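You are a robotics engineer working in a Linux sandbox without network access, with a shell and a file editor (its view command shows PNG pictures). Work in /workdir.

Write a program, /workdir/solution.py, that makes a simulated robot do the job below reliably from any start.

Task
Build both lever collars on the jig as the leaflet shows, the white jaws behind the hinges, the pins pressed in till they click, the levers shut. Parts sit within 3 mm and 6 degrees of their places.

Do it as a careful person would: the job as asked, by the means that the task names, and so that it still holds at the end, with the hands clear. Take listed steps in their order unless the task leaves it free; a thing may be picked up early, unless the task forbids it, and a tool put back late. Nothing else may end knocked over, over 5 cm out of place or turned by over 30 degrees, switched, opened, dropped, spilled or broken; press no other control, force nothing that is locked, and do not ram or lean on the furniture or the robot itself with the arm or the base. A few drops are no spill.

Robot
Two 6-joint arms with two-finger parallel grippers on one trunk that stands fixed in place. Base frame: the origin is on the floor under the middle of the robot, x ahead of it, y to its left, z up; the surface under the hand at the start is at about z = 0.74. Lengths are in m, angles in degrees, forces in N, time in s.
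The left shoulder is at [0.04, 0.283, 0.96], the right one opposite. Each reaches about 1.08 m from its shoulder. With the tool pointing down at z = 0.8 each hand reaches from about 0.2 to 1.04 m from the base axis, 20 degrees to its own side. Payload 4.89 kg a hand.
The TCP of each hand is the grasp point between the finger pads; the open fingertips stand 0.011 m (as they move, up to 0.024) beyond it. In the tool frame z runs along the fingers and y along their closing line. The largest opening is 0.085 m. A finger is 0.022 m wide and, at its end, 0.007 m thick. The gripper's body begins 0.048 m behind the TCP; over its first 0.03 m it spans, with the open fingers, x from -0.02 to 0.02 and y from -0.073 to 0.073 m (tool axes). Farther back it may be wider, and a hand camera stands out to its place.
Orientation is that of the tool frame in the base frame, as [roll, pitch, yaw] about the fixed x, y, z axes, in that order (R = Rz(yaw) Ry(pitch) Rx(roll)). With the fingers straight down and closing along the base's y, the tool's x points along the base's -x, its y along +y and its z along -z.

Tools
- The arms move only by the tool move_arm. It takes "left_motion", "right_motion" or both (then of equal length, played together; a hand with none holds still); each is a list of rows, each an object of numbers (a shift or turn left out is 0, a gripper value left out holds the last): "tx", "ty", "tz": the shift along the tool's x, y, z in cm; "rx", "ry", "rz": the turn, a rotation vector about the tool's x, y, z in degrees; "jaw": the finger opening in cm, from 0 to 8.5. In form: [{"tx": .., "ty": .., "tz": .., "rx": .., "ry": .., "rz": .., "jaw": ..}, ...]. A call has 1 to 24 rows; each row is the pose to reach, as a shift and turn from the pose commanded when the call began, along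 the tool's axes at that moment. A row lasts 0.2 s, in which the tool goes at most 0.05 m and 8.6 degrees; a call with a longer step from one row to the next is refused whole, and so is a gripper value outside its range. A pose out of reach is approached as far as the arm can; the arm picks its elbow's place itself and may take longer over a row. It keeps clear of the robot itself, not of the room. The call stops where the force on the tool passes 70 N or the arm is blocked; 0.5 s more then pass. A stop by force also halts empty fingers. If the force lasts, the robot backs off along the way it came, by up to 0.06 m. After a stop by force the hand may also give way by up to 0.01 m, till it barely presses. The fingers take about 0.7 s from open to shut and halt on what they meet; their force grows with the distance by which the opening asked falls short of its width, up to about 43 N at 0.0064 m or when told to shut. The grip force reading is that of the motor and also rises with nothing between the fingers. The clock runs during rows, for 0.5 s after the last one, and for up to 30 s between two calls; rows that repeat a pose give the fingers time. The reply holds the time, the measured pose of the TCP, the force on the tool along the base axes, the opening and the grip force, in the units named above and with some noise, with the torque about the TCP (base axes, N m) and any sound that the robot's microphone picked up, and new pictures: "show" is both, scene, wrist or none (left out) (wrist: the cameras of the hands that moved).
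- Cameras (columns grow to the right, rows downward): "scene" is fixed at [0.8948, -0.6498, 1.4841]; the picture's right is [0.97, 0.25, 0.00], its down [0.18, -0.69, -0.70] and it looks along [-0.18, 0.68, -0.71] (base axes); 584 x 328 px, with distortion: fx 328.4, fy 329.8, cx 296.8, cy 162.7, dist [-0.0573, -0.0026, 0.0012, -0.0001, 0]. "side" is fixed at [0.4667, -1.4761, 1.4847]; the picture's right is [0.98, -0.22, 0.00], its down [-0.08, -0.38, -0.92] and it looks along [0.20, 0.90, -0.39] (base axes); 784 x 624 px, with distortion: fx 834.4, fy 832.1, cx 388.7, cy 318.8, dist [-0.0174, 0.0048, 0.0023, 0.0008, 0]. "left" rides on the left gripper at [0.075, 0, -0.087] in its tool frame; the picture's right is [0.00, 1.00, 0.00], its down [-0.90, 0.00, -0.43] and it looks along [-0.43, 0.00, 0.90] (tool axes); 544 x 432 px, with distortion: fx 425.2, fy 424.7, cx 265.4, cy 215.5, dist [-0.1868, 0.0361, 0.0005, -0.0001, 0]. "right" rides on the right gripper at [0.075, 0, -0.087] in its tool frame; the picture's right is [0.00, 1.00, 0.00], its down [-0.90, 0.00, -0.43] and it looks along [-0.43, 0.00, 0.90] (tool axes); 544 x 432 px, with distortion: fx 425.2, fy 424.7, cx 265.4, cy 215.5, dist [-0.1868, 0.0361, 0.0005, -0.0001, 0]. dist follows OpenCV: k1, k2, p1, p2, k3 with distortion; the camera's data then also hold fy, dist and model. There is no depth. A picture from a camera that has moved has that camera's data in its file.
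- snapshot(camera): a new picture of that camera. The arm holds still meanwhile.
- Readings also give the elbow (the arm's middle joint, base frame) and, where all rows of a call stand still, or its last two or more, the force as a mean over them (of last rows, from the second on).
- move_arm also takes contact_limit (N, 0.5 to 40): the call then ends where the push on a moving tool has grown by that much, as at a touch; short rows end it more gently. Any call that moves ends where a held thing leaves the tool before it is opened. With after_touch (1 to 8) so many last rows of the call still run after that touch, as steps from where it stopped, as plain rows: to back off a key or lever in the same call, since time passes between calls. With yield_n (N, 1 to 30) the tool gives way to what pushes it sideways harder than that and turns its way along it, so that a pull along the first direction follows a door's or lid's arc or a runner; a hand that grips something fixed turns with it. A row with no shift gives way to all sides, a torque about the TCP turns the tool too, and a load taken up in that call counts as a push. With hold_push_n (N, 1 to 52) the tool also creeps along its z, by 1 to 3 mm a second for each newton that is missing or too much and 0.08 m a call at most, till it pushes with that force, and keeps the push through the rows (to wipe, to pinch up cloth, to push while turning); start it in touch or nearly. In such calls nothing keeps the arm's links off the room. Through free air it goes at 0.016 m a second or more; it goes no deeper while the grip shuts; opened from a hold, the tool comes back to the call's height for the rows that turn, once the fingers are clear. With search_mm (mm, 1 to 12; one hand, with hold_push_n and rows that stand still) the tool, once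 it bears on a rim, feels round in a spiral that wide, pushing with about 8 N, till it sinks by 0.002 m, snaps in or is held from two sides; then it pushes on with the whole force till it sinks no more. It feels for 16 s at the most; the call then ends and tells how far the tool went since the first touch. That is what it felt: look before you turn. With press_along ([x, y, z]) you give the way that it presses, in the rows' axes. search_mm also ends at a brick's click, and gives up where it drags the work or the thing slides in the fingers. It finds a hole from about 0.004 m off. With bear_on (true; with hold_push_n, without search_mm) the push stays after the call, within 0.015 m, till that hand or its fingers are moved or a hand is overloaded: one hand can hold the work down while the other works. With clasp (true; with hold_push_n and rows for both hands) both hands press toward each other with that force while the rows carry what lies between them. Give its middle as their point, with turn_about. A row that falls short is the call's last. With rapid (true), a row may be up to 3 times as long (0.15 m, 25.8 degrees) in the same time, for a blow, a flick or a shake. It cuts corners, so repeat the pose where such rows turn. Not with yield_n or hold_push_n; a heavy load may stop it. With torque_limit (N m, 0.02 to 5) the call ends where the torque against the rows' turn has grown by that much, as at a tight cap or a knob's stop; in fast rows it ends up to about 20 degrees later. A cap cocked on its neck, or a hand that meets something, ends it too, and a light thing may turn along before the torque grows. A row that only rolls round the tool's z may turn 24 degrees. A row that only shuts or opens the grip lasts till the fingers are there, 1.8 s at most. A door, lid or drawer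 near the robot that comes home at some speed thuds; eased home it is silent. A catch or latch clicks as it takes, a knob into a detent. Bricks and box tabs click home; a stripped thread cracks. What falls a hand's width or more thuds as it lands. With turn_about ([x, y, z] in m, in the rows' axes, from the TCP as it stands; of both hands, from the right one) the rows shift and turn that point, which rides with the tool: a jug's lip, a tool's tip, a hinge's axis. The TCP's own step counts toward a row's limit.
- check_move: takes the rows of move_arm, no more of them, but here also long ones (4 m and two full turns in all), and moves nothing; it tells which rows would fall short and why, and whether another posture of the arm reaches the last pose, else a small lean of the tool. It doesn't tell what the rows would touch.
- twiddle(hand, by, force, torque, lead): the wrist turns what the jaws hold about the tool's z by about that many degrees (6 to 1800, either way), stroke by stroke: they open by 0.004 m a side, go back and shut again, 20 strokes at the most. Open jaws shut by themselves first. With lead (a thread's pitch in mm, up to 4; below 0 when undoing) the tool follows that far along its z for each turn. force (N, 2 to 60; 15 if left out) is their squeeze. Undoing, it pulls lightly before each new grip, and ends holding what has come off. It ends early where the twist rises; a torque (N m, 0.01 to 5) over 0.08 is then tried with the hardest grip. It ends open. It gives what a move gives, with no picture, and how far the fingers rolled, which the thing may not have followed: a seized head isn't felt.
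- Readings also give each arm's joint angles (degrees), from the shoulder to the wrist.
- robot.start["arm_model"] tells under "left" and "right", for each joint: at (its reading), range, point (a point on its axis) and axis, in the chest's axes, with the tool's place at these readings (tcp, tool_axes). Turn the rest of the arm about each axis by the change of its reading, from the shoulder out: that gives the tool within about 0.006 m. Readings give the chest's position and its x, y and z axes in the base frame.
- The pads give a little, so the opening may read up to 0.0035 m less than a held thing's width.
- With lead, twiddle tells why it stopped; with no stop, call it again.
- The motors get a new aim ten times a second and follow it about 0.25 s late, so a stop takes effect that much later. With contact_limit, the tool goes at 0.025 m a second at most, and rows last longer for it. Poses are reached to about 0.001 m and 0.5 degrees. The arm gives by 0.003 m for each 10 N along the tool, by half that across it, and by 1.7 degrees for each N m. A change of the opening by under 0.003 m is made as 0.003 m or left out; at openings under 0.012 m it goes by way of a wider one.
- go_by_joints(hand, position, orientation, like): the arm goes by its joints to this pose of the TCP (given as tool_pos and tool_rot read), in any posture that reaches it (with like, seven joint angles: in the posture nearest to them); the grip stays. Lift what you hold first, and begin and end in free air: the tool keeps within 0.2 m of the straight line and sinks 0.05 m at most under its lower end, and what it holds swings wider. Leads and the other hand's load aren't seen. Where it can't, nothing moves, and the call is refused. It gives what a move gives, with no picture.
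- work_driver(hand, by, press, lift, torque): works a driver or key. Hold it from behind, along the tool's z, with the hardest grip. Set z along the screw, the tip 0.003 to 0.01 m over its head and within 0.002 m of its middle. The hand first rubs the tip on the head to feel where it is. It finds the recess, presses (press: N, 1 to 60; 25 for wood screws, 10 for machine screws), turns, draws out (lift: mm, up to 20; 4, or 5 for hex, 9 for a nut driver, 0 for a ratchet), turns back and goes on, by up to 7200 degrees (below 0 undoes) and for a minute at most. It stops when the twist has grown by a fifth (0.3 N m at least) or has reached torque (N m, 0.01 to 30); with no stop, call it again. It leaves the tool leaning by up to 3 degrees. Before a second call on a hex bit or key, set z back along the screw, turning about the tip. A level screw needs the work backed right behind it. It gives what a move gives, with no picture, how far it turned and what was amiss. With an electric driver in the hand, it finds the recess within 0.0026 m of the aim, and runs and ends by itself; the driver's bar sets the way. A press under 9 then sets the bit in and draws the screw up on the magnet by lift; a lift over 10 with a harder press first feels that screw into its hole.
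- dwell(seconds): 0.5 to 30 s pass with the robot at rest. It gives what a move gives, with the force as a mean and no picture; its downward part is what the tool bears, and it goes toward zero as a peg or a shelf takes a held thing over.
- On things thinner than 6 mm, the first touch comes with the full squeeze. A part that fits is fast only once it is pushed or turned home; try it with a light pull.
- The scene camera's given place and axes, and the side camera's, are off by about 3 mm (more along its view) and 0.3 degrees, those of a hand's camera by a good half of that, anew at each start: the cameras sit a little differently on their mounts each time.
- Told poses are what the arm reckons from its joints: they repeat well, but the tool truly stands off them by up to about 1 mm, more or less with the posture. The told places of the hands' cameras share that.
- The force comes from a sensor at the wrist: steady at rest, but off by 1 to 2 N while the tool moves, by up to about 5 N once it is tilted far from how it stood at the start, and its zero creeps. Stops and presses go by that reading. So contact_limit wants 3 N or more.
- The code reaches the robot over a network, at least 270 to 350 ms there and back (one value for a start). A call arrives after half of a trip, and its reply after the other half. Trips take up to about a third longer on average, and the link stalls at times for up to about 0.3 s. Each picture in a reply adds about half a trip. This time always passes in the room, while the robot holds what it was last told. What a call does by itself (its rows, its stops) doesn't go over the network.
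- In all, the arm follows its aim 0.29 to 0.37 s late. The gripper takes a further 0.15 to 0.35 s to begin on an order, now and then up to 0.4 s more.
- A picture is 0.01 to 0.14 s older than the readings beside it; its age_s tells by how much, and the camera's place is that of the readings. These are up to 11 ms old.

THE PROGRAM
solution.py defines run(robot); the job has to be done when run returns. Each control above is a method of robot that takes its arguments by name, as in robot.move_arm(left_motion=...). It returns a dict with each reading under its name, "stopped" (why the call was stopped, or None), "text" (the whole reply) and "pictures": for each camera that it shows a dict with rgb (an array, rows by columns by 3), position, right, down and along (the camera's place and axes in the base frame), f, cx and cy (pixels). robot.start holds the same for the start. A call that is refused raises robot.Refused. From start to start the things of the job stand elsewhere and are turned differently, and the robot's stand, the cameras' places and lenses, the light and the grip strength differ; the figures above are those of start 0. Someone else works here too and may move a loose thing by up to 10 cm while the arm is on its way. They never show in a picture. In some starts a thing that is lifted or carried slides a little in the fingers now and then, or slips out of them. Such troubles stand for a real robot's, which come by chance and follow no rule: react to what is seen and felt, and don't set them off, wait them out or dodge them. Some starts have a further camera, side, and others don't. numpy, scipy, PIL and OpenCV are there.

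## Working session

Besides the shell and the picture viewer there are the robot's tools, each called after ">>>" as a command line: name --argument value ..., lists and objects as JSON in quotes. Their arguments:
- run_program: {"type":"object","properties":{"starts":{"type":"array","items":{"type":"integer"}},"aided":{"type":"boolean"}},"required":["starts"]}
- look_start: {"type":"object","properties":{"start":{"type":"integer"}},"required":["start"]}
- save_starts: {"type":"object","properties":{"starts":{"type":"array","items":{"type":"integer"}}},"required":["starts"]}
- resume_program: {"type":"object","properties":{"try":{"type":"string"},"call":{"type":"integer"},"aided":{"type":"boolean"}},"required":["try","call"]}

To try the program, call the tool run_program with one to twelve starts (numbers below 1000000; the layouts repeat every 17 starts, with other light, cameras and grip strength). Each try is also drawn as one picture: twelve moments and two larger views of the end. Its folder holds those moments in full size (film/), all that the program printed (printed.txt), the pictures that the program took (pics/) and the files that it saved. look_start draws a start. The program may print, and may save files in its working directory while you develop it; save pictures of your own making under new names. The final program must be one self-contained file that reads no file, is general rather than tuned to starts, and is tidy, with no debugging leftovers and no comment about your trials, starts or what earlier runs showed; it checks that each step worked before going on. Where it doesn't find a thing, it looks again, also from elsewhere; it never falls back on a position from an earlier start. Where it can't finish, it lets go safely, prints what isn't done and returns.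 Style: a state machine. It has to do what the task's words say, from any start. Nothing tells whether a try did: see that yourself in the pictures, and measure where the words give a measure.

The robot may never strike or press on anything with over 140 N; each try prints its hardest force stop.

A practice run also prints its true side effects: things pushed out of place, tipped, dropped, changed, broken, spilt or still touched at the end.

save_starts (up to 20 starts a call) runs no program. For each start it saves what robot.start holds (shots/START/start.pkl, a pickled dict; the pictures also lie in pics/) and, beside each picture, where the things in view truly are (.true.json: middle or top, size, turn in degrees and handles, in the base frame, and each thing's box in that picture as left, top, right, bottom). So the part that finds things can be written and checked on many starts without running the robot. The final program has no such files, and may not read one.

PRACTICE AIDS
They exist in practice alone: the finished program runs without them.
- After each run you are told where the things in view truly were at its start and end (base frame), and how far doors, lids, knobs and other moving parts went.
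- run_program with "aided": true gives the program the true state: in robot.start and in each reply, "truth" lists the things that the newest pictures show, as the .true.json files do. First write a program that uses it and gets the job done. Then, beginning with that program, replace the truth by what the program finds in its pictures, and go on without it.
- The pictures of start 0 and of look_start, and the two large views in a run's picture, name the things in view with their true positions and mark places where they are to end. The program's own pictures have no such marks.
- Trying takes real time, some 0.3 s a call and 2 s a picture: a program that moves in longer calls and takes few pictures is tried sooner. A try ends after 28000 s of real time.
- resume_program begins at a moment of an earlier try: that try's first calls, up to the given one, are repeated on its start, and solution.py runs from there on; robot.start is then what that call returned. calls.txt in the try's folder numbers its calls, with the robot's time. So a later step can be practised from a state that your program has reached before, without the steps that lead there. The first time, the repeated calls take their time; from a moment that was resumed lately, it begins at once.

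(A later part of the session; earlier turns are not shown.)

```bash
cd /workdir && cat src/c_vision.py src/d_arm.py
```

```text
# ----------------------------------------------------------------------------
# Vision: the known shapes are fitted to the edges in the pictures.
# ----------------------------------------------------------------------------

class View:
    """One picture with its camera."""

    def __init__(self, picture):
        axes = np.array([picture["right"], picture["down"], picture["along"]], float).T
        self.at = pose(1000 * np.array(picture["position"], float), Rotation.from_matrix(axes).as_matrix())
        self.focal = np.array([picture["f"], picture.get("fy", picture["f"])], float)
        self.centre = np.array([picture["cx"], picture["cy"]], float)
        self.dist = np.array(picture.get("dist", np.zeros(5)), float)
        self.rgb = np.asarray(picture["rgb"], np.float32)
        self.size = np.array(self.rgb.shape[1::-1])
        self.tool, self.opening, self.hiding, self._tints = None, None, [], {}
        colours = self.rgb[::4, ::4].reshape(-1, 3)
        light = colours.mean(1)
        grey = ((np.ptp(colours, axis=1) < 0.25 * light) & (light > np.percentile(light, 30))
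                & (2 * colours[:, 1] - colours[:, 0] - colours[:, 2] < 0.1 * light))
        white = np.median(colours[grey], 0) if grey.mean() > 0.02 else np.full(3, 160.0)
        self.balanced = cv2.GaussianBlur(self.rgb, (0, 0), 0.8) / white * (white.mean() / np.clip(white.mean(), 120, 200))

    def _bend(self, p):
        k1, k2, p1, p2, k3 = self.dist
        x, y = p[..., 0], p[..., 1]
        r2 = np.minimum(x * x + y * y, 1.5)
        grow = 1 + r2 * (k1 + r2 * (k2 + r2 * k3))
        return np.stack([x * grow + 2 * p1 * x * y + p2 * (r2 + 2 * x * x),
                         y * grow + 2 * p2 * x * y + p1 * (r2 + 2 * y * y)], -1)

    def project(self, points, at=None):
        local = apply(inv(self.at if at is None else at), points)
        return self._bend(local[..., :2] / np.maximum(local[..., 2:], 1.0)) * self.focal + self.centre

    def rays(self, pixels, at=None):
        bent = (np.asarray(pixels, float) - self.centre) / self.focal
        p = bent.copy()
        for _ in range(10):
            p += bent - self._bend(p)
        return unit(np.concatenate([p, np.ones_like(p[..., :1])], -1)) @ (self.at if at is None else at)[:3, :3].T

    def on_level(self, pixels, z):
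        """Where the pixels' rays meet the level z."""
        rays = self.rays(pixels)
        return self.at[:3, 3] + rays * ((z - self.at[2, 3]) / np.minimum(rays[..., 2:], -1e-3))

    def inside(self, pixels, margin=2):
        return np.all((pixels >= margin) & (pixels <= self.size - 1 - margin), -1)

    def tint(self, stuff):
        """A picture that is high where the colour is that of the stuff and low on its surroundings."""
        if stuff not in self._tints:
            self._tints[stuff] = TINTS[stuff](cv2.GaussianBlur(self.rgb, (0, 0), 0.7)).astype(np.float32)
        return self._tints[stuff]

    def likeness(self, stuff):
        """A picture that is 1 where the colour could be that of the stuff and 0 where it can't."""
        red, green, blue = np.moveaxis(self.balanced, -1, 0)
        light, most = self.balanced.mean(-1), self.balanced.max(-1) + 0.1
        if stuff == ORANGE:
            return ramp((red - green) / most, 0.23, 0.33)
        if stuff == BLUE:
            return ramp((blue - red) / most, 0.2, 0.3) * ramp((blue - green) / most, 0.08, 0.16)
        plain = ramp(np.abs(red - blue) / most, 0.3, 0.2) * ramp((green - (red + blue) / 2) / most, 0.09, 0.05)
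        if stuff == BLACK:
            return plain * ramp(light, 0.5, 0.33)
        return plain * ramp(light, *((0.3, 0.45) if stuff == WHITE else (0.1, 0.2)))

    def cover(self, things, stuffs=None):
        """A picture that is 1 where these things' solids of these stuffs lie."""
        mask = np.zeros(self.rgb.shape[:2], np.uint8)
        for thing in things:
            for solid in thing.shape.solids:
                if stuffs is None or solid.stuff in stuffs:
                    points = apply(thing.at, np.r_[solid.corners, solid.corners[solid.edges].mean(1)])
                    if ((points - self.at[:3, 3]) @ self.at[:3, 2]).min() > 5:
                        hull = cv2.convexHull(np.round(self.project(points) * 4).astype(np.int32))
                        cv2.fillConvexPoly(mask, hull, 1, shift=2)
        return mask

    def wireframe(self, things):
        """A picture that is 1 on all edges of these things."""
        mask = np.zeros(self.rgb.shape[:2], np.uint8)
        for thing in things:
            lines = apply(thing.at, np.linspace(thing.shape.ends[:, 0], thing.shape.ends[:, 1], 12, axis=1))
            cv2.polylines(mask, list(np.round(self.project(lines)).astype(np.int32)), False, 1)
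        return mask


def ramp(value, zero, one):
    return np.clip((value - zero) / (one - zero), 0, 1).astype(np.float32)


def sample(image, pixels):
    flat = np.asarray(pixels, np.float32).reshape(-1, pixels.shape[-2], 2)
    values = cv2.remap(image, flat[..., 0], flat[..., 1], cv2.INTER_CUBIC, borderMode=cv2.BORDER_REPLICATE)
    return values.reshape(pixels.shape[:-1] + image.shape[2:])


def lightness(rgb):
    return np.log(rgb.mean(-1) + 12)


TINTS = {
    ORANGE: lambda c: 2.0 * (c[..., 0] - np.maximum(c[..., 1], c[..., 2])) / (c[..., 0] + 15),
    BLUE: lambda c: 2.0 * (c[..., 2] - c[..., 0]) / (c[..., 2] + 15),
    WOOD: lambda c: 2.0 * (c[..., 0] - c[..., 2]) / (c[..., 0] + 15),
    BLACK: lambda c: -lightness(c),
    FINGER: lambda c: -lightness(c),
}


class Edges:
    """Points on those edges of one thing that a view should show."""

    def __init__(self, view, camera, thing, others, spacing=4.0):
        shape, eye = thing.shape, camera[:3, 3]
        facing = np.einsum("efk,ek->ef", shape.faces, apply(inv(thing.at), eye) - shape.ends.mean(1)) > 0
        shown = np.flatnonzero(np.where(shape.smooth, facing[:, 0] != facing[:, 1], facing.any(1)))
        tips = view.project(apply(thing.at, shape.ends[shown]), camera)
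        share = np.minimum(np.linalg.norm(tips[:, 1] - tips[:, 0], axis=1) / spacing, 80)
        count = np.diff(np.floor(np.r_[0, np.cumsum(share)] + 0.5)).astype(int)
        self.edge = np.repeat(shown, count)
        self.part = (np.arange(count.sum()) - np.repeat(np.cumsum(count) - count, count) + 0.5) / np.repeat(count, count)
        points = self.points(thing)
        pixels = view.project(points, camera)
        along = unit(shape.ends[self.edge, 1] - shape.ends[self.edge, 0]) @ thing.at[:3, :3].T
        along = unit(view.project(points + 0.1 * along, camera) - pixels)
        across = along[:, ::-1] * (1, -1)
        distance = np.linalg.norm(points - eye, axis=1)
        rays = np.r_[unit(points - eye), view.rays(pixels - 0.7 * across, camera), view.rays(pixels + 0.7 * across, camera)]
        depth, stuff, normal, which = (a.reshape((3, len(points)) + a.shape[1:])
                                       for a in cast([thing] + list(others), eye, rays))
        with np.errstate(invalid="ignore"):
            step = ~(np.abs(depth[1] - depth[2]) < 2.5 + distance / 100)
        crease = (np.sum(normal[1] * normal[2], 1) < 0.9) | (stuff[1] != stuff[2])
        flip = np.where(which[1] == which[2], depth[2] < depth[1], which[2] == 0)
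        across[flip] *= -1
        own, beyond = np.where(flip, stuff[2], stuff[1]), np.where(flip, stuff[1], stuff[2])
        outline = (which[1] == 0) != (which[2] == 0)
        veiled = ((which[1:] > 0) & (depth[1:] < distance - 1)).any(0)
        keep = (view.inside(pixels, 4) & ((points - eye) @ camera[:3, 2] > 20) & (depth[0] > distance - 0.15) & ~veiled
                & (which[1:] == 0).any(0) & (step | crease | outline | shape.drawn[self.edge])
                & ~((own == beyond) & np.isin(own, FEATURELESS) & ~shape.drawn[self.edge]))
        self.edge, self.part, self.pixels, self.across = self.edge[keep], self.part[keep], pixels[keep], across[keep]
        self.own, self.beyond, self.outline = own[keep], beyond[keep], outline[keep]

    def points(self, thing):
        a, b = thing.shape.ends[self.edge, 0], thing.shape.ends[self.edge, 1]
        return apply(thing.at, a + (b - a) * self.part[:, None])

    def measure(self, view, reach):
        """Looks across each point for the edge in the picture: sets `found` (pixels) and `trust` (0 to 1)."""
        self.found, self.trust = self.pixels.copy(), np.zeros(len(self.pixels))
        if not len(self.pixels):
            return
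        steps = np.arange(-reach - 1.5, reach + 1.6, 0.5)
        lines = self.pixels[:, None] + steps[:, None] * self.across[:, None]
        along = self.across[:, None, ::-1] * (1, -1)
        colour = sum(sample(view.rgb, lines + k * along) for k in (-1.2, 0, 1.2)) / 3
        slope = ndimage.gaussian_filter1d(colour, 1.3, axis=1, order=1, mode="nearest") * 2
        strength = np.sqrt(np.mean(slope ** 2, -1))
        merit = strength / (colour.mean(-1) + 30) * 8
        for stuff in TINTS:
            for sign, here, there in ((-1, self.own, self.beyond), (1, self.beyond, self.own)):
                rows = (here == stuff) & (there != stuff)
                if rows.any():
                    tint = sum(sample(view.tint(stuff), lines[rows] + k * along[rows]) for k in (-1.2, 1.2)) / 2
                    change = sign * ndimage.gaussian_filter1d(tint, 2.0, axis=1, order=1, mode="nearest") * 2
                    merit[rows] *= np.clip(change / 0.05, 0.02, 1.0)
        peak = np.zeros_like(strength, bool)
        peak[:, 3:-3] = (strength[:, 3:-3] >= strength[:, 2:-4]) & (strength[:, 3:-3] > strength[:, 4:-2])
        score = peak * np.tanh(merit / 1.5) * np.exp(-0.5 * (steps / (0.8 * reach)) ** 2)
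        rows, best = np.arange(len(score)), np.clip(score.argmax(1), 1, len(steps) - 2)
        before, top, after = (strength[rows, best + k] for k in (-1, 0, 1))
        offset = steps[best] + 0.25 * np.clip((before - after) / np.minimum(before - 2 * top + after, -1e-6), -1, 1)
        self.found = self.pixels + offset[:, None] * self.across
        self.trust = peak[rows, best] * np.clip((merit[rows, best] - 0.08) / 0.35, 0, 1) * np.clip(top / 2.5 - 0.3, 0, 1)


class Fit:
    """Finds the numbers v for which scenes(v) best explains the edges in the pictures.

    scenes(v) lists (view, camera pose, things to fit, other things that may hide them).
    `spread` is how far each number is expected to lie from 0.
    """

    def __init__(self, scenes, spread, reaches=(6, 4, 2.5, 2), start=None, spacing=4.0):
        spread = np.asarray(spread, float)
        self.v = np.zeros(len(spread)) if start is None else np.array(start, float)
        self.scenes, self.doubt = scenes, spread
        for reach in reaches:
            self.edges = []
            for k, (view, camera, things, others) in enumerate(scenes(self.v)):
                for n, thing in enumerate(things):
                    edges = Edges(view, camera, thing, things[:n] + things[n + 1:] + list(others), spacing)
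                    edges.measure(view, reach)
                    self.edges.append((k, n, edges))
            self.trust = np.concatenate([e.trust for _, _, e in self.edges])
            self.outline = np.concatenate([e.outline for _, _, e in self.edges])
            self.misses = self._misses(self.v)
            slopes = np.array([(self._misses(self.v + d) - self.misses) / 0.01 for d in 0.01 * np.eye(len(spread))]).T
            move = np.zeros(len(spread))
            for width in np.geomspace(reach, max(0.2 * reach, 0.5), 8):
                left = self.misses + slopes @ move
                weight = self.trust / (1 + (left / width) ** 2) ** 2 / 0.6 ** 2
                self.information = slopes.T @ (slopes * weight[:, None]) + np.diag(spread ** -2.0)
                move -= np.linalg.solve(self.information, slopes.T @ (weight * left) + (self.v + move) / spread ** 2)
            self.v = self.v + move
            self.misses = self._misses(self.v)
        self.doubt = np.sqrt(np.diag(np.linalg.inv(self.information)))
        self.agree = self.trust * np.exp(-0.5 * (self.misses / 0.8) ** 2)
        self.count = len(self.agree)
        self.score = float(self.agree.sum() / max(self.count, 15))

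    def _misses(self, v):
        scenes = self.scenes(v)
        return np.concatenate([np.sum((scenes[k][0].project(e.points(scenes[k][2][n]), scenes[k][1]) - e.found) * e.across, 1)
                               for k, n, e in self.edges])


# ----------------------------------------------------------------------------
# The arms.
# ----------------------------------------------------------------------------

DOWN = np.diag([-1.0, 1.0, -1.0, 1.0])
CAMERA = shift(75, 0, -87) @ turn(Y, -25.5) @ turn(Z, 90)    # a hand camera in its tool's frame


def upright(at, yaw=0.0):
    """The tool pose with the fingers straight down; at yaw 0 the camera is on the robot's side."""
    return pose(at) @ turn(Z, yaw) @ DOWN


def lean_and_yaw(T):
    """A tool's orientation as a lean (rotation vector) that follows a yaw of the upright tool."""
    lean = unit(np.cross(-Z, T[:3, 2])) * angle_between(-Z, T[:3, 2])
    return lean, heading((nudge(np.r_[0, 0, 0, -lean]) @ T @ DOWN)[:3, 0])


class Trouble(Exception):
    """A step did not go as planned."""


class Link:
    """The line to the robot; keeps the latest readings."""

    def __init__(self, robot):
        self.robot, self.readings = robot, dict(robot.start)

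    def call(self, control, **arguments):
        reply = getattr(self.robot, control)(**arguments)
        self.readings.update(reply)
        return reply


class Posture:
    """How an arm stands with its tool at a pose, or at each of many."""

    def __init__(self, hand, T):
        along = T[..., :3, 2]
        wrist = T[..., :3, 3] - 242 * along
        x, y, _ = np.moveaxis(wrist - hand.shoulder, -1, 0)
        azimuth = np.arctan2(y, x) - np.arcsin(hand.offset / np.maximum(np.hypot(x, y), 200))
        across = np.stack([-np.sin(azimuth), np.cos(azimuth), 0 * azimuth], -1)
        link = unit(np.cross(along, across))
        knuckle = wrist - 100 * link
        self.joints = np.stack([wrist, knuckle, knuckle - hand.offset * across], -2)
        self.roll = np.degrees(np.arctan2(-np.sum(T[..., :3, 1] * link, -1), -np.sum(T[..., :3, 0] * link, -1)))
        stretch = np.linalg.norm(self.joints[..., 2, :] - hand.shoulder, axis=-1)
        bend = np.degrees(np.arccos(np.minimum(np.abs(np.sum(along * across, -1)), 1)))
        beyond = np.maximum(-hand.side * wrist[..., 1], -hand.side * T[..., 1, 3])
        possible = (330 < stretch) & (stretch < 809) & (np.abs(self.roll) < 168) & (bend > 14) & (beyond < 300)
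        effort = (np.maximum(stretch - 775, 0) / 15 + np.maximum(np.abs(self.roll) - 140, 0) / 20
                  + np.maximum(35 - bend, 0) / 15 + np.maximum(beyond - 120, 0) / 50)
        self.strain = np.where(possible, effort, np.inf)    # 0 in an easy posture, infinite beyond the arm's limits


class Hand:
    """One arm with its gripper and camera."""

    def __init__(self, link, name):
        self.link, self.name, self.side = link, name, 1 if name == "left" else -1
        model = link.readings["arm_model"][name]
        points = 1000 * (np.array(model["point"]) + link.readings["chest position"])
        self.shoulder, self.offset = points[0], (points[-1] - points[0]) @ model["axis"][1]
        self.mount, self.parked = np.zeros(6), False
        self.aim, self.variance = self.tool, 1.0

    def _reading(self, key):
        return np.array(self.link.readings[f"{self.name}_{key}"], float)

    @property
    def tool(self):
        return pose(1000 * self._reading("tool_pos"),
                    Rotation.from_euler("xyz", self._reading("tool_rot"), degrees=True).as_matrix())

    at = tool    # what a held part rides on

    @property
    def force(self):
        return self._reading("ft_force")

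    @property
    def opening(self):
        return 1000 * float(self._reading("grip_width"))

    def between(self, A, B, step=40.0, swing=7.5):
        """The poses on the way from A to B; the wrist never passes the end of its range."""
        (lean_a, yaw_a), (lean_b, yaw_b) = lean_and_yaw(A), lean_and_yaw(B)
        spin = wrap(yaw_b - yaw_a)
        spin += 360 * np.round((Posture(self, B).roll - Posture(self, A).roll - spin) / 360)
        n = int(max(1, np.ceil(np.linalg.norm(B[:3, 3] - A[:3, 3]) / step),
                    np.ceil((abs(spin) + np.linalg.norm(lean_b - lean_a)) / swing)))
        return [nudge(np.r_[A[:3, 3] * (1 - t) + B[:3, 3] * t, lean_a * (1 - t) + lean_b * t])
                @ turn(Z, yaw_a + spin * t) @ DOWN for t in np.arange(1, n + 1) / n]

    def play(self, poses, jaw=None, **options):
        """One call through these poses.  Keeps track of the pose that the arm has been told to hold."""
        rows = [dict(zip(("tx", "ty", "tz", "rx", "ry", "rz"), map(float, difference(self.aim, T) / (10, 10, 10, 1, 1, 1))))
                for T in poses]
        if jaw is not None:
            rows = [dict(row, jaw=float(np.clip(jaw, 0, 85)) / 10) for row in rows]
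        reply = self.link.call("move_arm", **{self.name + "_motion": rows}, **options)
        way, off = max(apart(self.aim, T)[0] for T in poses), difference(poses[-1], self.tool)
        if reply["stopped"] or np.abs(off).max() > 1.5:
            self.aim, self.variance = self.tool, 0.3
        elif way > 2:
            self.variance += (0.002 * way) ** 2 + 0.003
            gain = self.variance / (self.variance + 0.07)
            self.aim, self.variance = poses[-1] @ nudge(off * np.repeat((gain, 0.4), 3)), self.variance * (1 - gain)
        else:
            self.aim = poses[-1]
        return reply

    def move(self, *goals, jaw=None, step=40.0, swing=7.5, **options):
        """Goes through the goals.  Tells why it was stopped, if it was."""
        path = []
        for start, goal in zip((self.aim,) + goals, goals):
            path += self.between(start, goal, step, swing)
        for leg in np.array_split(path, np.ceil(len(path) / 22)):
            stopped = self.play(leg, jaw, **options)["stopped"]
            if stopped:
                return stopped
        return None

    def grip(self, width):
        self.play([self.aim], width)
        return self.opening

    def view(self, picture):
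        """A picture of this hand's camera, placed by the tool's reading."""
        view = View(picture)
        view.tool = pose(self.tool[:3, 3], (view.at @ inv(CAMERA))[:3, :3])
        view.opening, view.at = self.opening, view.tool @ CAMERA @ nudge(self.mount)
        view.hiding = [Thing(box_shape(FINGER, gripper_boxes(view.opening)[:8]), view.tool)]
        return view

    def look(self, jaw=None):
        return self.view(self.play([self.aim], jaw, show="wrist")["pictures"][self.name])
```

```bash
cd /workdir && cat src/e_world.py src/f_find.py src/g_plan.py
```

```text
# ----------------------------------------------------------------------------
# What is known of the work place.
# ----------------------------------------------------------------------------

class Part(Thing):
    """A thing of the job.  One that is fitted or held rides on its `base`."""

    def __init__(self, kind, at, known=True):
        self.kind, self.base, self.known, self.glimpsed = kind, None, known, False
        super().__init__(kind.shape, at)

    @property
    def at(self):
        return self.local if self.base is None else self.base.at @ self.local

    @at.setter
    def at(self, at):
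        self.local = at if self.base is None else inv(self.base.at) @ at

    @property
    def middle(self):
        return apply(self.at, self.kind.middle)

    def ride(self, base):
        at, self.base = self.at, base
        self.at = at

    def lose(self, glimpsed=True):
        """Its place is to be found anew.  One that was `glimpsed` is likely to be close to its last pose."""
        self.known, self.glimpsed = False, glimpsed


class World:
    """The board, the jig and the parts."""

    def __init__(self, jig):
        self.jig, self.board, self.parts = Part(JIG, jig), Part(BOARD, jig @ inv(JIG_ON_BOARD)), []

    @property
    def table(self):
        return self.board.at[2, 3] - BOARD_THICKNESS

    def things(self, *but):
        return [p for p in [self.board, self.jig] + self.parts if p.known and p not in but]

    def level(self, points):
        """The height of the table, the board or the jig under each point."""
        heights = np.full(len(points), self.table)
        for plate in (self.board, self.jig):
            within = np.abs(apply(inv(plate.at), points)[:, :2]) < plate.shape.solids[0].corners.max(0)[:2]
            heights[within.all(1) & plate.known] = plate.at[2, 3]
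        return heights

    def in_work_area(self, point, margin=0.0):
        x, y, _ = apply(inv(self.board.at), point)
        return -190 - margin < x < 175 + margin and abs(y) < 520 + margin


class Relief:
    """The heights of all that stands about, on a grid of 1 mm."""

    def __init__(self, world, *but):
        centre = world.board.at[:2, 3]
        self.corner, self._grown = centre - (500, 750), {}
        self.heights = np.full((900, 1500), world.table, np.float32)
        self.heights[665:] = world.table + 60 + 0.6 * np.arange(235)[:, None]    # the leaflet's stand and the tray
        self.heights[:, 1420:] = world.table + 900                              # the wall
        solids = [apply(thing.at, solid.corners) for thing in world.things(*but) for solid in thing.shape.solids]
        for corners in sorted(solids, key=lambda c: c[:, 2].max()):
            hull = cv2.convexHull(np.round((corners[:, 1::-1] - self.corner[::-1]) * 16).astype(np.int32))
            cv2.fillConvexPoly(self.heights, hull, float(corners[:, 2].max()), shift=4)

    def rise(self, points, margin=0):
        """How far the points must be raised to pass over all that is within the margin of them."""
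        if margin not in self._grown:
            form = cv2.MORPH_ELLIPSE if margin < 12 else cv2.MORPH_RECT
            self._grown[margin] = cv2.dilate(self.heights, cv2.getStructuringElement(form, (2 * margin + 1,) * 2))
        i, j = (np.clip(points[..., k] - (self.corner[k] - 0.5), 0, n - 1).astype(np.int32)
                for k, n in enumerate(self.heights.shape))
        return (self._grown[margin][i, j] - points[..., 2]).max(-1)


def carried(poses, points):
    """The points at each of many poses."""
    poses = np.asarray(poses, np.float32)
    return np.asarray(points, np.float32) @ poses[..., :3, :3].swapaxes(-1, -2) + poses[..., None, :3, 3]


# ----------------------------------------------------------------------------
# Finding the parts in the pictures.
# ----------------------------------------------------------------------------

# How far a part may be from a guess: shifts and turns along the base axes.
FREE, UPRIGHT = (5, 5, 5, 7, 7, 10), (4, 4, 0.3, 0.05, 0.05, 8)


def moved(kind, at, v, axes=None):
    """The pose after a shift v[:3] and a turn v[3:] about the part's middle, along these axes or the base's."""
    frame = pose(apply(at, kind.middle), axes)
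    return frame @ nudge(v) @ inv(frame) @ at


class Sighting:
    """A part's shape fitted to the views from a guess.  `belief` tells how well it agrees with them (0 to 1)."""

    def __init__(self, kind, guess, views, others, spread, reaches=(8, 5, 3, 2), axes=None):
        middle = apply(guess, kind.middle)
        near = [t for t in others if t.kind in (BOARD, JIG) or np.linalg.norm(t.middle - middle) < kind.radius + 110]
        self.kind, self.at, self.belief, self.shown = kind, guess, 0.0, 0.0
        self.views = [view for view in views if view.inside(view.project(apply(guess, kind.skin[::5]))).mean() > 0.1]
        if not self.views:
            return
        self.fit = Fit(lambda v: [(view, view.at, [Thing(kind.shape, moved(kind, guess, v, axes))], near + view.hiding)
                                  for view in self.views], spread, reaches)
        self.at = moved(kind, guess, self.fit.v, axes)
        self.edges = self.fit.agree[self.fit.outline].sum() / max(self.fit.outline.sum(), 12)
        shares, likenesses = zip(*[colours_on(Thing(kind.shape, self.at), view, near) for view in self.views])
        likenesses = np.concatenate(likenesses)
        self.shown, self.colour = sum(shares), likenesses.sum() / max(len(likenesses), 8)
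        self.belief = self.edges * (1 if kind is JIG else self.colour ** 2)


def colours_on(thing, view, others):
    """The share of a thing that a view should show, and how like its stuff the pixels there look."""
    pixels = view.project(apply(thing.at, thing.shape.corners))
    grid = spread_over(pixels.min(0), pixels.max(0), (22, 22))
    grid = grid[thing.cast(view.at[:3, 3], view.rays(grid))[1] == thing.shape.stuffs[0]]
    shown = view.inside(grid) & (cast([thing] + others + view.hiding, view.at[:3, 3], view.rays(grid))[3] == 0)
    x, y = np.round(grid[shown]).astype(int).T
    return shown.sum() / max(len(grid), 1), view.likeness(thing.shape.stuffs[0])[y, x]


def rested(world, kind, at):
    """The pose at rest on a level top that is close to this pose, if there is one."""
    down = max(kind.downs, key=lambda d: -(at[:3, :3] @ d)[2])
    points = apply(at, kind.skin)
    levels = world.level(points)
    laid = kind.laid(at, down, levels.max())
    distance, angle = np.linalg.norm(apply(laid, kind.middle) - apply(at, kind.middle)), apart(laid, at)[1]
    return laid if distance < 3.5 and angle < 9 and np.mean(levels == levels.max()) > 0.5 else None


def squared(kind, at):
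    """A pin's pose with its y level; it looks the same however it is turned about its axis."""
    if kind is not PIN or abs(at[2, 2]) > 0.999:
        return at
    y = unit(cross(at[:3, 2], -Z))
    return pose(at[:3, 3], np.c_[cross(y, at[:3, 2]), y, at[:3, 2]])


def settle(world, kind, guess, views, others):
    """Fits a part in any pose, tries the poses that look alike, and prefers rest on a level top."""
    best = Sighting(kind, guess, views, others, FREE)
    if best.belief > 0.15:
        rivals = [Sighting(kind, best.at @ rival, views, others, FREE, (4, 2)) for rival in kind.rivals]
        best = max([best] + rivals, key=lambda s: s.belief)
        best.belief -= 0.08
        for laid in (rested(world, kind, squared(kind, at)) for at in (best.at, guess)):
            if laid is not None:
                best = max(best, Sighting(kind, laid, views, others, UPRIGHT, (4, 2.5, 2)), key=lambda s: s.belief)
    best.at = squared(kind, best.at)
    return best


class Clues:
    """The edges in a view that could belong to a kind of part and that the known things don't explain."""

    def __init__(self, view, kind, known, distance):
        self.view, self.power = view, 2 if kind.stuff in (WHITE, STEEL) else 1
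        self.scale = view.focal[0] / distance
        covered = view.cover(known + view.hiding, (ORANGE, BLACK, WHITE, FINGER))
        if self.power == 2:
            free = 1 - cv2.dilate(covered | view.wireframe(known), np.ones((5, 5), np.uint8))
            slope = gradient(lightness(view.rgb), 1.0)
            sharp = np.maximum(np.abs(slope) - 1.15 * np.abs(gradient(lightness(view.rgb), 3.0)) - 0.004, 0)
            plain = cv2.dilate(view.likeness(kind.stuff), np.ones((3, 3), np.uint8))
            field = (slope / (np.abs(slope) + 1e-6)) ** 2 * np.tanh(sharp / 0.015) * free * plain
            self.field = 1.5 * ndimage.gaussian_filter(field, 0.55 * self.scale)
        else:
            blur = max(1.2, kind.radius / 18 * self.scale)
            self.field = -gradient(view.likeness(kind.stuff) * (1 - cv2.dilate(covered, np.ones((5, 5), np.uint8))), blur)
            self.field *= 2.5 * blur
        self.field[[0, -1]] = self.field[:, [0, -1]] = 0

    def any_near(self, point, radius):
        x, y = self.view.project(point)
        box = np.clip(np.array([y, y, x, x]) + np.array([-1, 1, -1, 1]) * radius * self.scale, 0, None).astype(int)
        return np.sum(np.abs(self.field[box[0]:box[1], box[2]:box[3]]) > 0.3) > 30

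    def votes(self, thing, middle, shifts):
        """How well the thing's outline meets the edges, for each shift of it."""
        pixels, outward, length = outline(self.view, thing)
        offsets = self.view.project(middle + shifts) - self.view.project(middle)
        x, y = (np.clip(pixels[:, k] + offsets[:, k, None] + 0.5, 0, self.view.size[k] - 1).astype(np.int32) for k in (0, 1))
        return ((self.field[y, x] @ outward.conj() ** self.power).real - 0.15 * len(pixels)) * length / self.scale


def outline(view, thing, size=160, every=6):
    """Pixels on a thing's outline, the outward direction at each, and the length that each stands for."""
    pixels = view.project(apply(thing.at, thing.shape.corners))
    zoom = (size - 4) / np.ptp(pixels, axis=0).max()
    corner = pixels.min(0) - 2 / zoom
    points = np.round((pixels - corner) * zoom).astype(np.int32)
    mask = np.zeros((size, size), np.uint8)
    for own in np.split(points, np.cumsum([len(s.corners) for s in thing.shape.solids])[:-1]):
        cv2.fillConvexPoly(mask, cv2.convexHull(own), 1)
    loops = [c[:, 0] @ (1, 1j) for c in cv2.findContours(mask, cv2.RETR_LIST, cv2.CHAIN_APPROX_NONE)[0] if len(c) > 20]
    at = np.concatenate([loop[::every] for loop in loops])
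    chord = np.concatenate([(np.roll(loop, -every // 2) - np.roll(loop, every // 2))[::every] for loop in loops])
    return np.c_[at.real, at.imag] / zoom + corner, 1j * chord / (np.abs(chord) + 1e-6), np.abs(chord).mean() / zoom


def gradient(image, blur):
    """The slope of a picture as complex numbers."""
    dy, dx = np.gradient(cv2.GaussianBlur(image.astype(np.float32), (0, 0), blur))
    return dx + 1j * dy


def guesses(world, kind, clues, spots, reach, rests):
    """The most promising poses of a part within reach of the spots: at rest on a level top, or tilted from there."""
    def best_shifted(at, shifts):
        middle = apply(at, kind.middle)
        votes = sum((c.votes(Thing(kind.shape, at), middle, shifts) for c in clues if c.any_near(middle, reach)),
                    np.zeros(len(shifts)))
        return votes.max(), pose(shifts[votes.argmax()]) @ at

    def distinct(found, count):
        chosen = []
        for votes, at in sorted(found, key=lambda f: -f[0]):
            if votes > 0 and len(chosen) < count and all(np.any(np.array(apart(at, other)) > (kind.radius / 2, 25))
                                                         for _, other in chosen):
                chosen.append((votes, at))
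        return chosen

    step, found = kind.radius / 14, []
    for rest in rests:
        at_rest = []
        for spot in spots:
            levels = world.level(spot + spread_over((-1, -1, 0), (1, 1, 0), (5, 5, 1)) * (reach + kind.radius / 2))
            shifts = spread_over((-reach, -reach, 0), (reach, reach, np.ptp(levels)),
                                 (int(2 * reach / step) + 1,) * 2 + (int(np.ptp(levels) / 5) + 1,))
            at_rest += [best_shifted(shift(*spot[:2], levels.min()) @ turn(Z, yaw) @ rest, shifts)
                        for yaw in range(0, 360, 10)]
        found += distinct(at_rest, 12 // len(rests))
    shifts = spread_over((-2 * step,) * 3, (2 * step,) * 3, (7, 7, 5))
    turns = np.c_[np.zeros((6, 3)), np.r_[np.eye(3), -np.eye(3)]]
    climbed = []
    for votes, at in found:
        for angle in (14, 14, 7, 7):
            tilted = [best_shifted(moved(kind, at, v * angle), shifts) for v in turns]
            better = max(tilted, key=lambda f: f[0])
            votes, at = better if better[0] > 1.08 * votes else (votes, at)
        climbed.append((votes, at))
    return [at for _, at in distinct(climbed, 7)]


def plausible(world, relief, kind, at):
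    """Whether a part could be at this pose: borne by something, and inside of nothing."""
    points = apply(at, kind.skin)
    return (world.in_work_area(points.mean(0)) and relief.rise(points, 2) > -5 and points[:, 2].min() > world.table - 4
            and all(np.mean(thing.gap(points) < -2.5) < 0.03 for thing in world.things()))


def search(world, kind, views, around, radius):
    """The best sighting of a part of this kind, other than the known ones, within the radius of a point."""
    known, relief, reach = world.things(), Relief(world), 0.5 * kind.radius + 14
    clues = [Clues(view, kind, known, np.linalg.norm(view.at[:3, 3] - around)) for view in views]
    steps = np.arange(-20, 21) * 2 * reach
    spots = [np.r_[around[:2] + (x, y), world.board.at[2, 3]] for x in steps for y in steps if np.hypot(x, y) < radius + reach]
    spots = [spot for spot in spots if world.in_work_area(spot, reach) and any(c.any_near(spot, 1.5 * reach) for c in clues)]
    best = None
    for rests, enough in ((kind.rests[:kind.likely], 0.3), (kind.rests[kind.likely:], 0.55)):
        for guess in guesses(world, kind, clues, spots, reach, rests):
            sighting = settle(world, kind, guess, views, known)
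            if (sighting.shown > 0.7 and sighting.belief > max(enough, best.belief if best else 0)
                    and plausible(world, relief, kind, sighting.at)):
                best = sighting
        if best and best.belief > 0.5:
            break
    return best


def jig_guesses(view):
    """Poses of the jig that blue patches in a view suggest."""
    count, labels, stats, _ = cv2.connectedComponentsWithStats((view.likeness(BLUE) > 0.5).astype(np.uint8))
    for k in np.flatnonzero(stats[1:, cv2.CC_STAT_AREA] > 250) + 1:
        points = view.on_level(np.argwhere(labels == k)[:, ::-1], TABLE + BOARD_THICKNESS + JIG_THICKNESS)
        centre, (width, length), angle = cv2.minAreaRect(points[:, :2].astype(np.float32))
        if 40 < min(width, length) < 160 and max(width, length) < 290 and 400 < centre[0] < 1050 and abs(centre[1]) < 600:
            yaw = (angle + 90 * (width > length) + 90) % 180 - 90
            yield shift(*centre, points[0, 2]) @ turn(Z, yaw)


def sight_jig(views, others=()):
    """The best sighting of the jig in these views, if any."""
    sightings = [Sighting(JIG, guess, [view], others, (15, 15, 0.3, 0.05, 0.05, 8), (14, 9, 5, 3))
                 for view in views for guess in jig_guesses(view)]
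    return max(sightings, key=lambda s: s.belief * s.shown, default=None)


def calibrate(views, jig, others):
    """How a hand's camera truly sits and where the jig is, from views of the jig between the open fingers."""
    opening = np.mean([view.opening for view in views])
    h, t = opening / 2, fingertip(opening)
    links = [((-11, h + 7, t - 40), (13, h + 20, t - 11)), ((-20, h - 3, t - 60), (20, h + 31, t - 36))]
    pads, links = finger_shape(opening), box_shape(FINGER, mirrored(links))

    def jig_at(v):
        return jig @ nudge(np.r_[v[6:9], 0, 0, v[9]])

    def scenes(v):
        return [scene for view in views for camera in [view.at @ nudge(v[:6])] for scene in (
            (view, camera, [Thing(JIG.shape, jig_at(v))], others + view.hiding),
            (view, camera, [Thing(pads, view.tool)], [Thing(links, view.tool)]))]

    fit = Fit(scenes, (1.8, 1.8, 3, 0.2, 0.2, 0.2, 5, 5, 2, 2), (12, 8, 5, 3, 2))
    return fit.v[:6], jig_at(fit.v), fit.score


# ----------------------------------------------------------------------------
# Planning: which hand takes a part how, and from where to look.
# ----------------------------------------------------------------------------

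OPEN_GRIPPER, SHUT_GRIPPER = Gripper(85, 85), Gripper(0, 0)
REGRASP = 7.0    # the cost of setting a part down and taking it anew


def effort(hand, tools, gripper, relief):
    """A cost for each of these tool poses: low if easy and clear, infinite if out of reach or in collision."""
    lean = np.degrees(np.arccos(np.clip(-tools[:, 2, 2], -1, 1)))
    cost = np.where((lean < 76) & (np.abs(tools[:, 2, 1]) < 0.42), (lean / 28) ** 2, np.inf)
    rows = np.flatnonzero(np.isfinite(cost))
    posture = Posture(hand, tools[rows])
    cost[rows] += np.maximum(posture.strain, Posture(hand, shift(z=55) @ tools[rows]).strain)
    cost[rows[relief.rise(posture.joints, 60) > -62]] = np.inf
    for points, margins in ((gripper.fingers, ((0, 0.6, np.inf), (2, 0.6, 2.0), (5, 2.0, 0.7))),
                            (gripper.body, ((7, 3.0, np.inf), (7, 12.0, 1.0)))):
        rows = np.flatnonzero(np.isfinite(cost))
        for chunk in np.array_split(rows, len(rows) // 1500 + 1):
            placed = carried(tools[chunk], points)
            for sideways, above, penalty in margins:
                cost[chunk[relief.rise(placed, sideways) > -above]] += penalty
    return cost


def easiest(hands, tools, gripper, relief, extra=0.0):
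    """The hand that takes one of these poses most easily, and which one.  `tools` may be paths of poses."""
    tools = np.asarray(tools).reshape(len(tools), -1, 4, 4)
    costs = np.array([np.max([effort(hand, T, gripper, relief) for T in tools.swapaxes(0, 1)], 0) + extra + hand.parked
                      + np.abs(Posture(hand, tools[:, 0]).roll - Posture(hand, hand.aim).roll) / 200 for hand in hands])
    h, k = np.unravel_index(costs.argmin(), costs.shape)
    if not np.isfinite(costs[h, k]):
        raise Trouble("no hand can get there")
    return hands[h], k


def vantage(hands, world, points, distance, earlier=()):
    """A hand and its pose for a clear look at these points, from another side than the earlier views."""
    target, tools, extra = points.mean(0), [], []
    for yaw, tilt in itertools.product(range(-180, 180, 20), (0, -15, 15, 30)):
        tool = turn(Z, yaw) @ turn(Y, -tilt) @ DOWN
        camera = tool @ CAMERA
        sight = camera[:3, :3] @ unit((0, -0.08, 1))
        eye = target - distance * sight
        others = [t for t in world.things() if t.gap(points).min() > -1] if len(points) > 1 else []
        hidden = cast(others, eye, unit(points - eye))[0] < np.linalg.norm(points - eye, axis=1) - 3
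        seen = sum(np.exp(-(angle_between(sight, target - view.at[:3, 3]) / 35) ** 2) for view in earlier)
        tools.append(pose(eye - camera[:3, 3]) @ tool)
        extra.append(6 * hidden.mean() + 4 * seen)
    hand, k = easiest(hands, tools, OPEN_GRIPPER, Relief(world), np.array(extra))
    return hand, tools[k]


def free_spots(world, relief, kind, near):
    """A few places on the board with room for a part, spread out and near these points."""
    x, y = 130 - 0.7 * kind.radius, 350 - kind.radius
    grid = apply(world.board.at, spread_over((-x, -y, 0), (x, y, 0), (13, 41, 1)))
    cramped = sum(relief.rise(grid[:, None], int(kind.radius) + room) > 1 for room in (4, 18, 32))
    costs = np.where(cramped == 3, np.inf, cramped) + sum(np.linalg.norm(grid - point, axis=1) for point in near) / 200
    spots = []
    for k in np.argsort(costs):
        if np.isfinite(costs[k]) and len(spots) < 5 and all(np.linalg.norm(grid[k] - s) > 70 for s, _ in spots):
            spots.append((grid[k], costs[k]))
    return spots


class Leg:
    """The cheapest next move of a part toward its seat: there, or to a place where it is taken anew.

    `stations` are the poses of the part, near its seat, at which the gripper must be clear.  `spin` turns
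    the part onto itself at the start, `goal_spin` at the goal; `via` is None if the move ends at the seat.
    """

    def __init__(self, world, hands, part, stations, relay=False, whim=0.0):
        self.part, self.kind, self.relief = part, part.kind, Relief(world, part)
        self.ways = [(hand, grip) for hand in hands for grip in part.kind.grips]
        columns = [(hand, grip, tool) for hand, grip in self.ways for tool in grip.tools]
        grasp = np.concatenate([grip.costs + 0.5 * hand.parked for hand, grip in self.ways])
        grasp += whim * np.random.default_rng().random(len(grasp))
        exact = np.array([grip.exact for _, grip, _ in columns])
        start, spins = self.efforts([part.at], exact | relay)
        goal, goal_spins = self.efforts(stations, exact & (np.isfinite(start) | relay))
        onward, vias = goal, [None] * len(goal)
        if relay:
            onward, vias = self.relays(world, grasp, goal, stations[0])
        k = np.argmin(start + grasp + onward)
        self.cost, self.via = (start + grasp + onward)[k], vias[k]
        self.hand, self.grip, self.tool = columns[k]
        self.spin, self.goal_spin = part.kind.alike[spins[k]], part.kind.alike[goal_spins[k]]

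    def efforts(self, poses, wanted):
        """For each wanted grasp: the effort to hold the part at all these poses, and the best turn onto itself."""
        alike = np.array(self.kind.alike)
        costs, first = np.full((len(alike), len(wanted)), np.inf), 0
        for hand, grip in self.ways:
            rows = np.flatnonzero(wanted[first:first + len(grip.tools)])
            tools = (alike[:, None] @ grip.tools[rows]).reshape(-1, 4, 4)
            worst = np.max([effort(hand, at @ tools, grip.gripper, self.relief) for at in poses], 0)
            costs[:, first + rows] = worst.reshape(len(alike), -1)
            first += len(grip.tools)
        return costs.min(0), costs.argmin(0)

    def relays(self, world, grasp, goal, seat):
        """For each grasp: the least cost from taking the part so to its seat, with up to two stops, and the first stop."""
        stops, fares = [], []
        for spot, cost in free_spots(world, self.relief, self.kind, (self.part.middle, seat[:3, 3])):
            for rest, yaw in itertools.product(self.kind.rests[:self.kind.likely], range(0, 360, 30)):
                stops.append(pose(spot) @ turn(Z, yaw) @ rest)
                fares.append(REGRASP + cost)
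        if not stops:
            return goal, [None] * len(goal)
        there, spins = map(np.array, zip(*[self.efforts([at], np.isfinite(grasp)) for at in stops]))
        onward = goal
        for _ in range(2):
            through = there + (np.array(fares) + (there + grasp + onward).min(1))[:, None]
            onward = np.minimum(goal, through.min(0))
        return onward, [None if goal[k] <= through[m, k] else stops[m] @ self.kind.alike[spins[m, k]]
                        for k, m in enumerate(through.argmin(0))]
```

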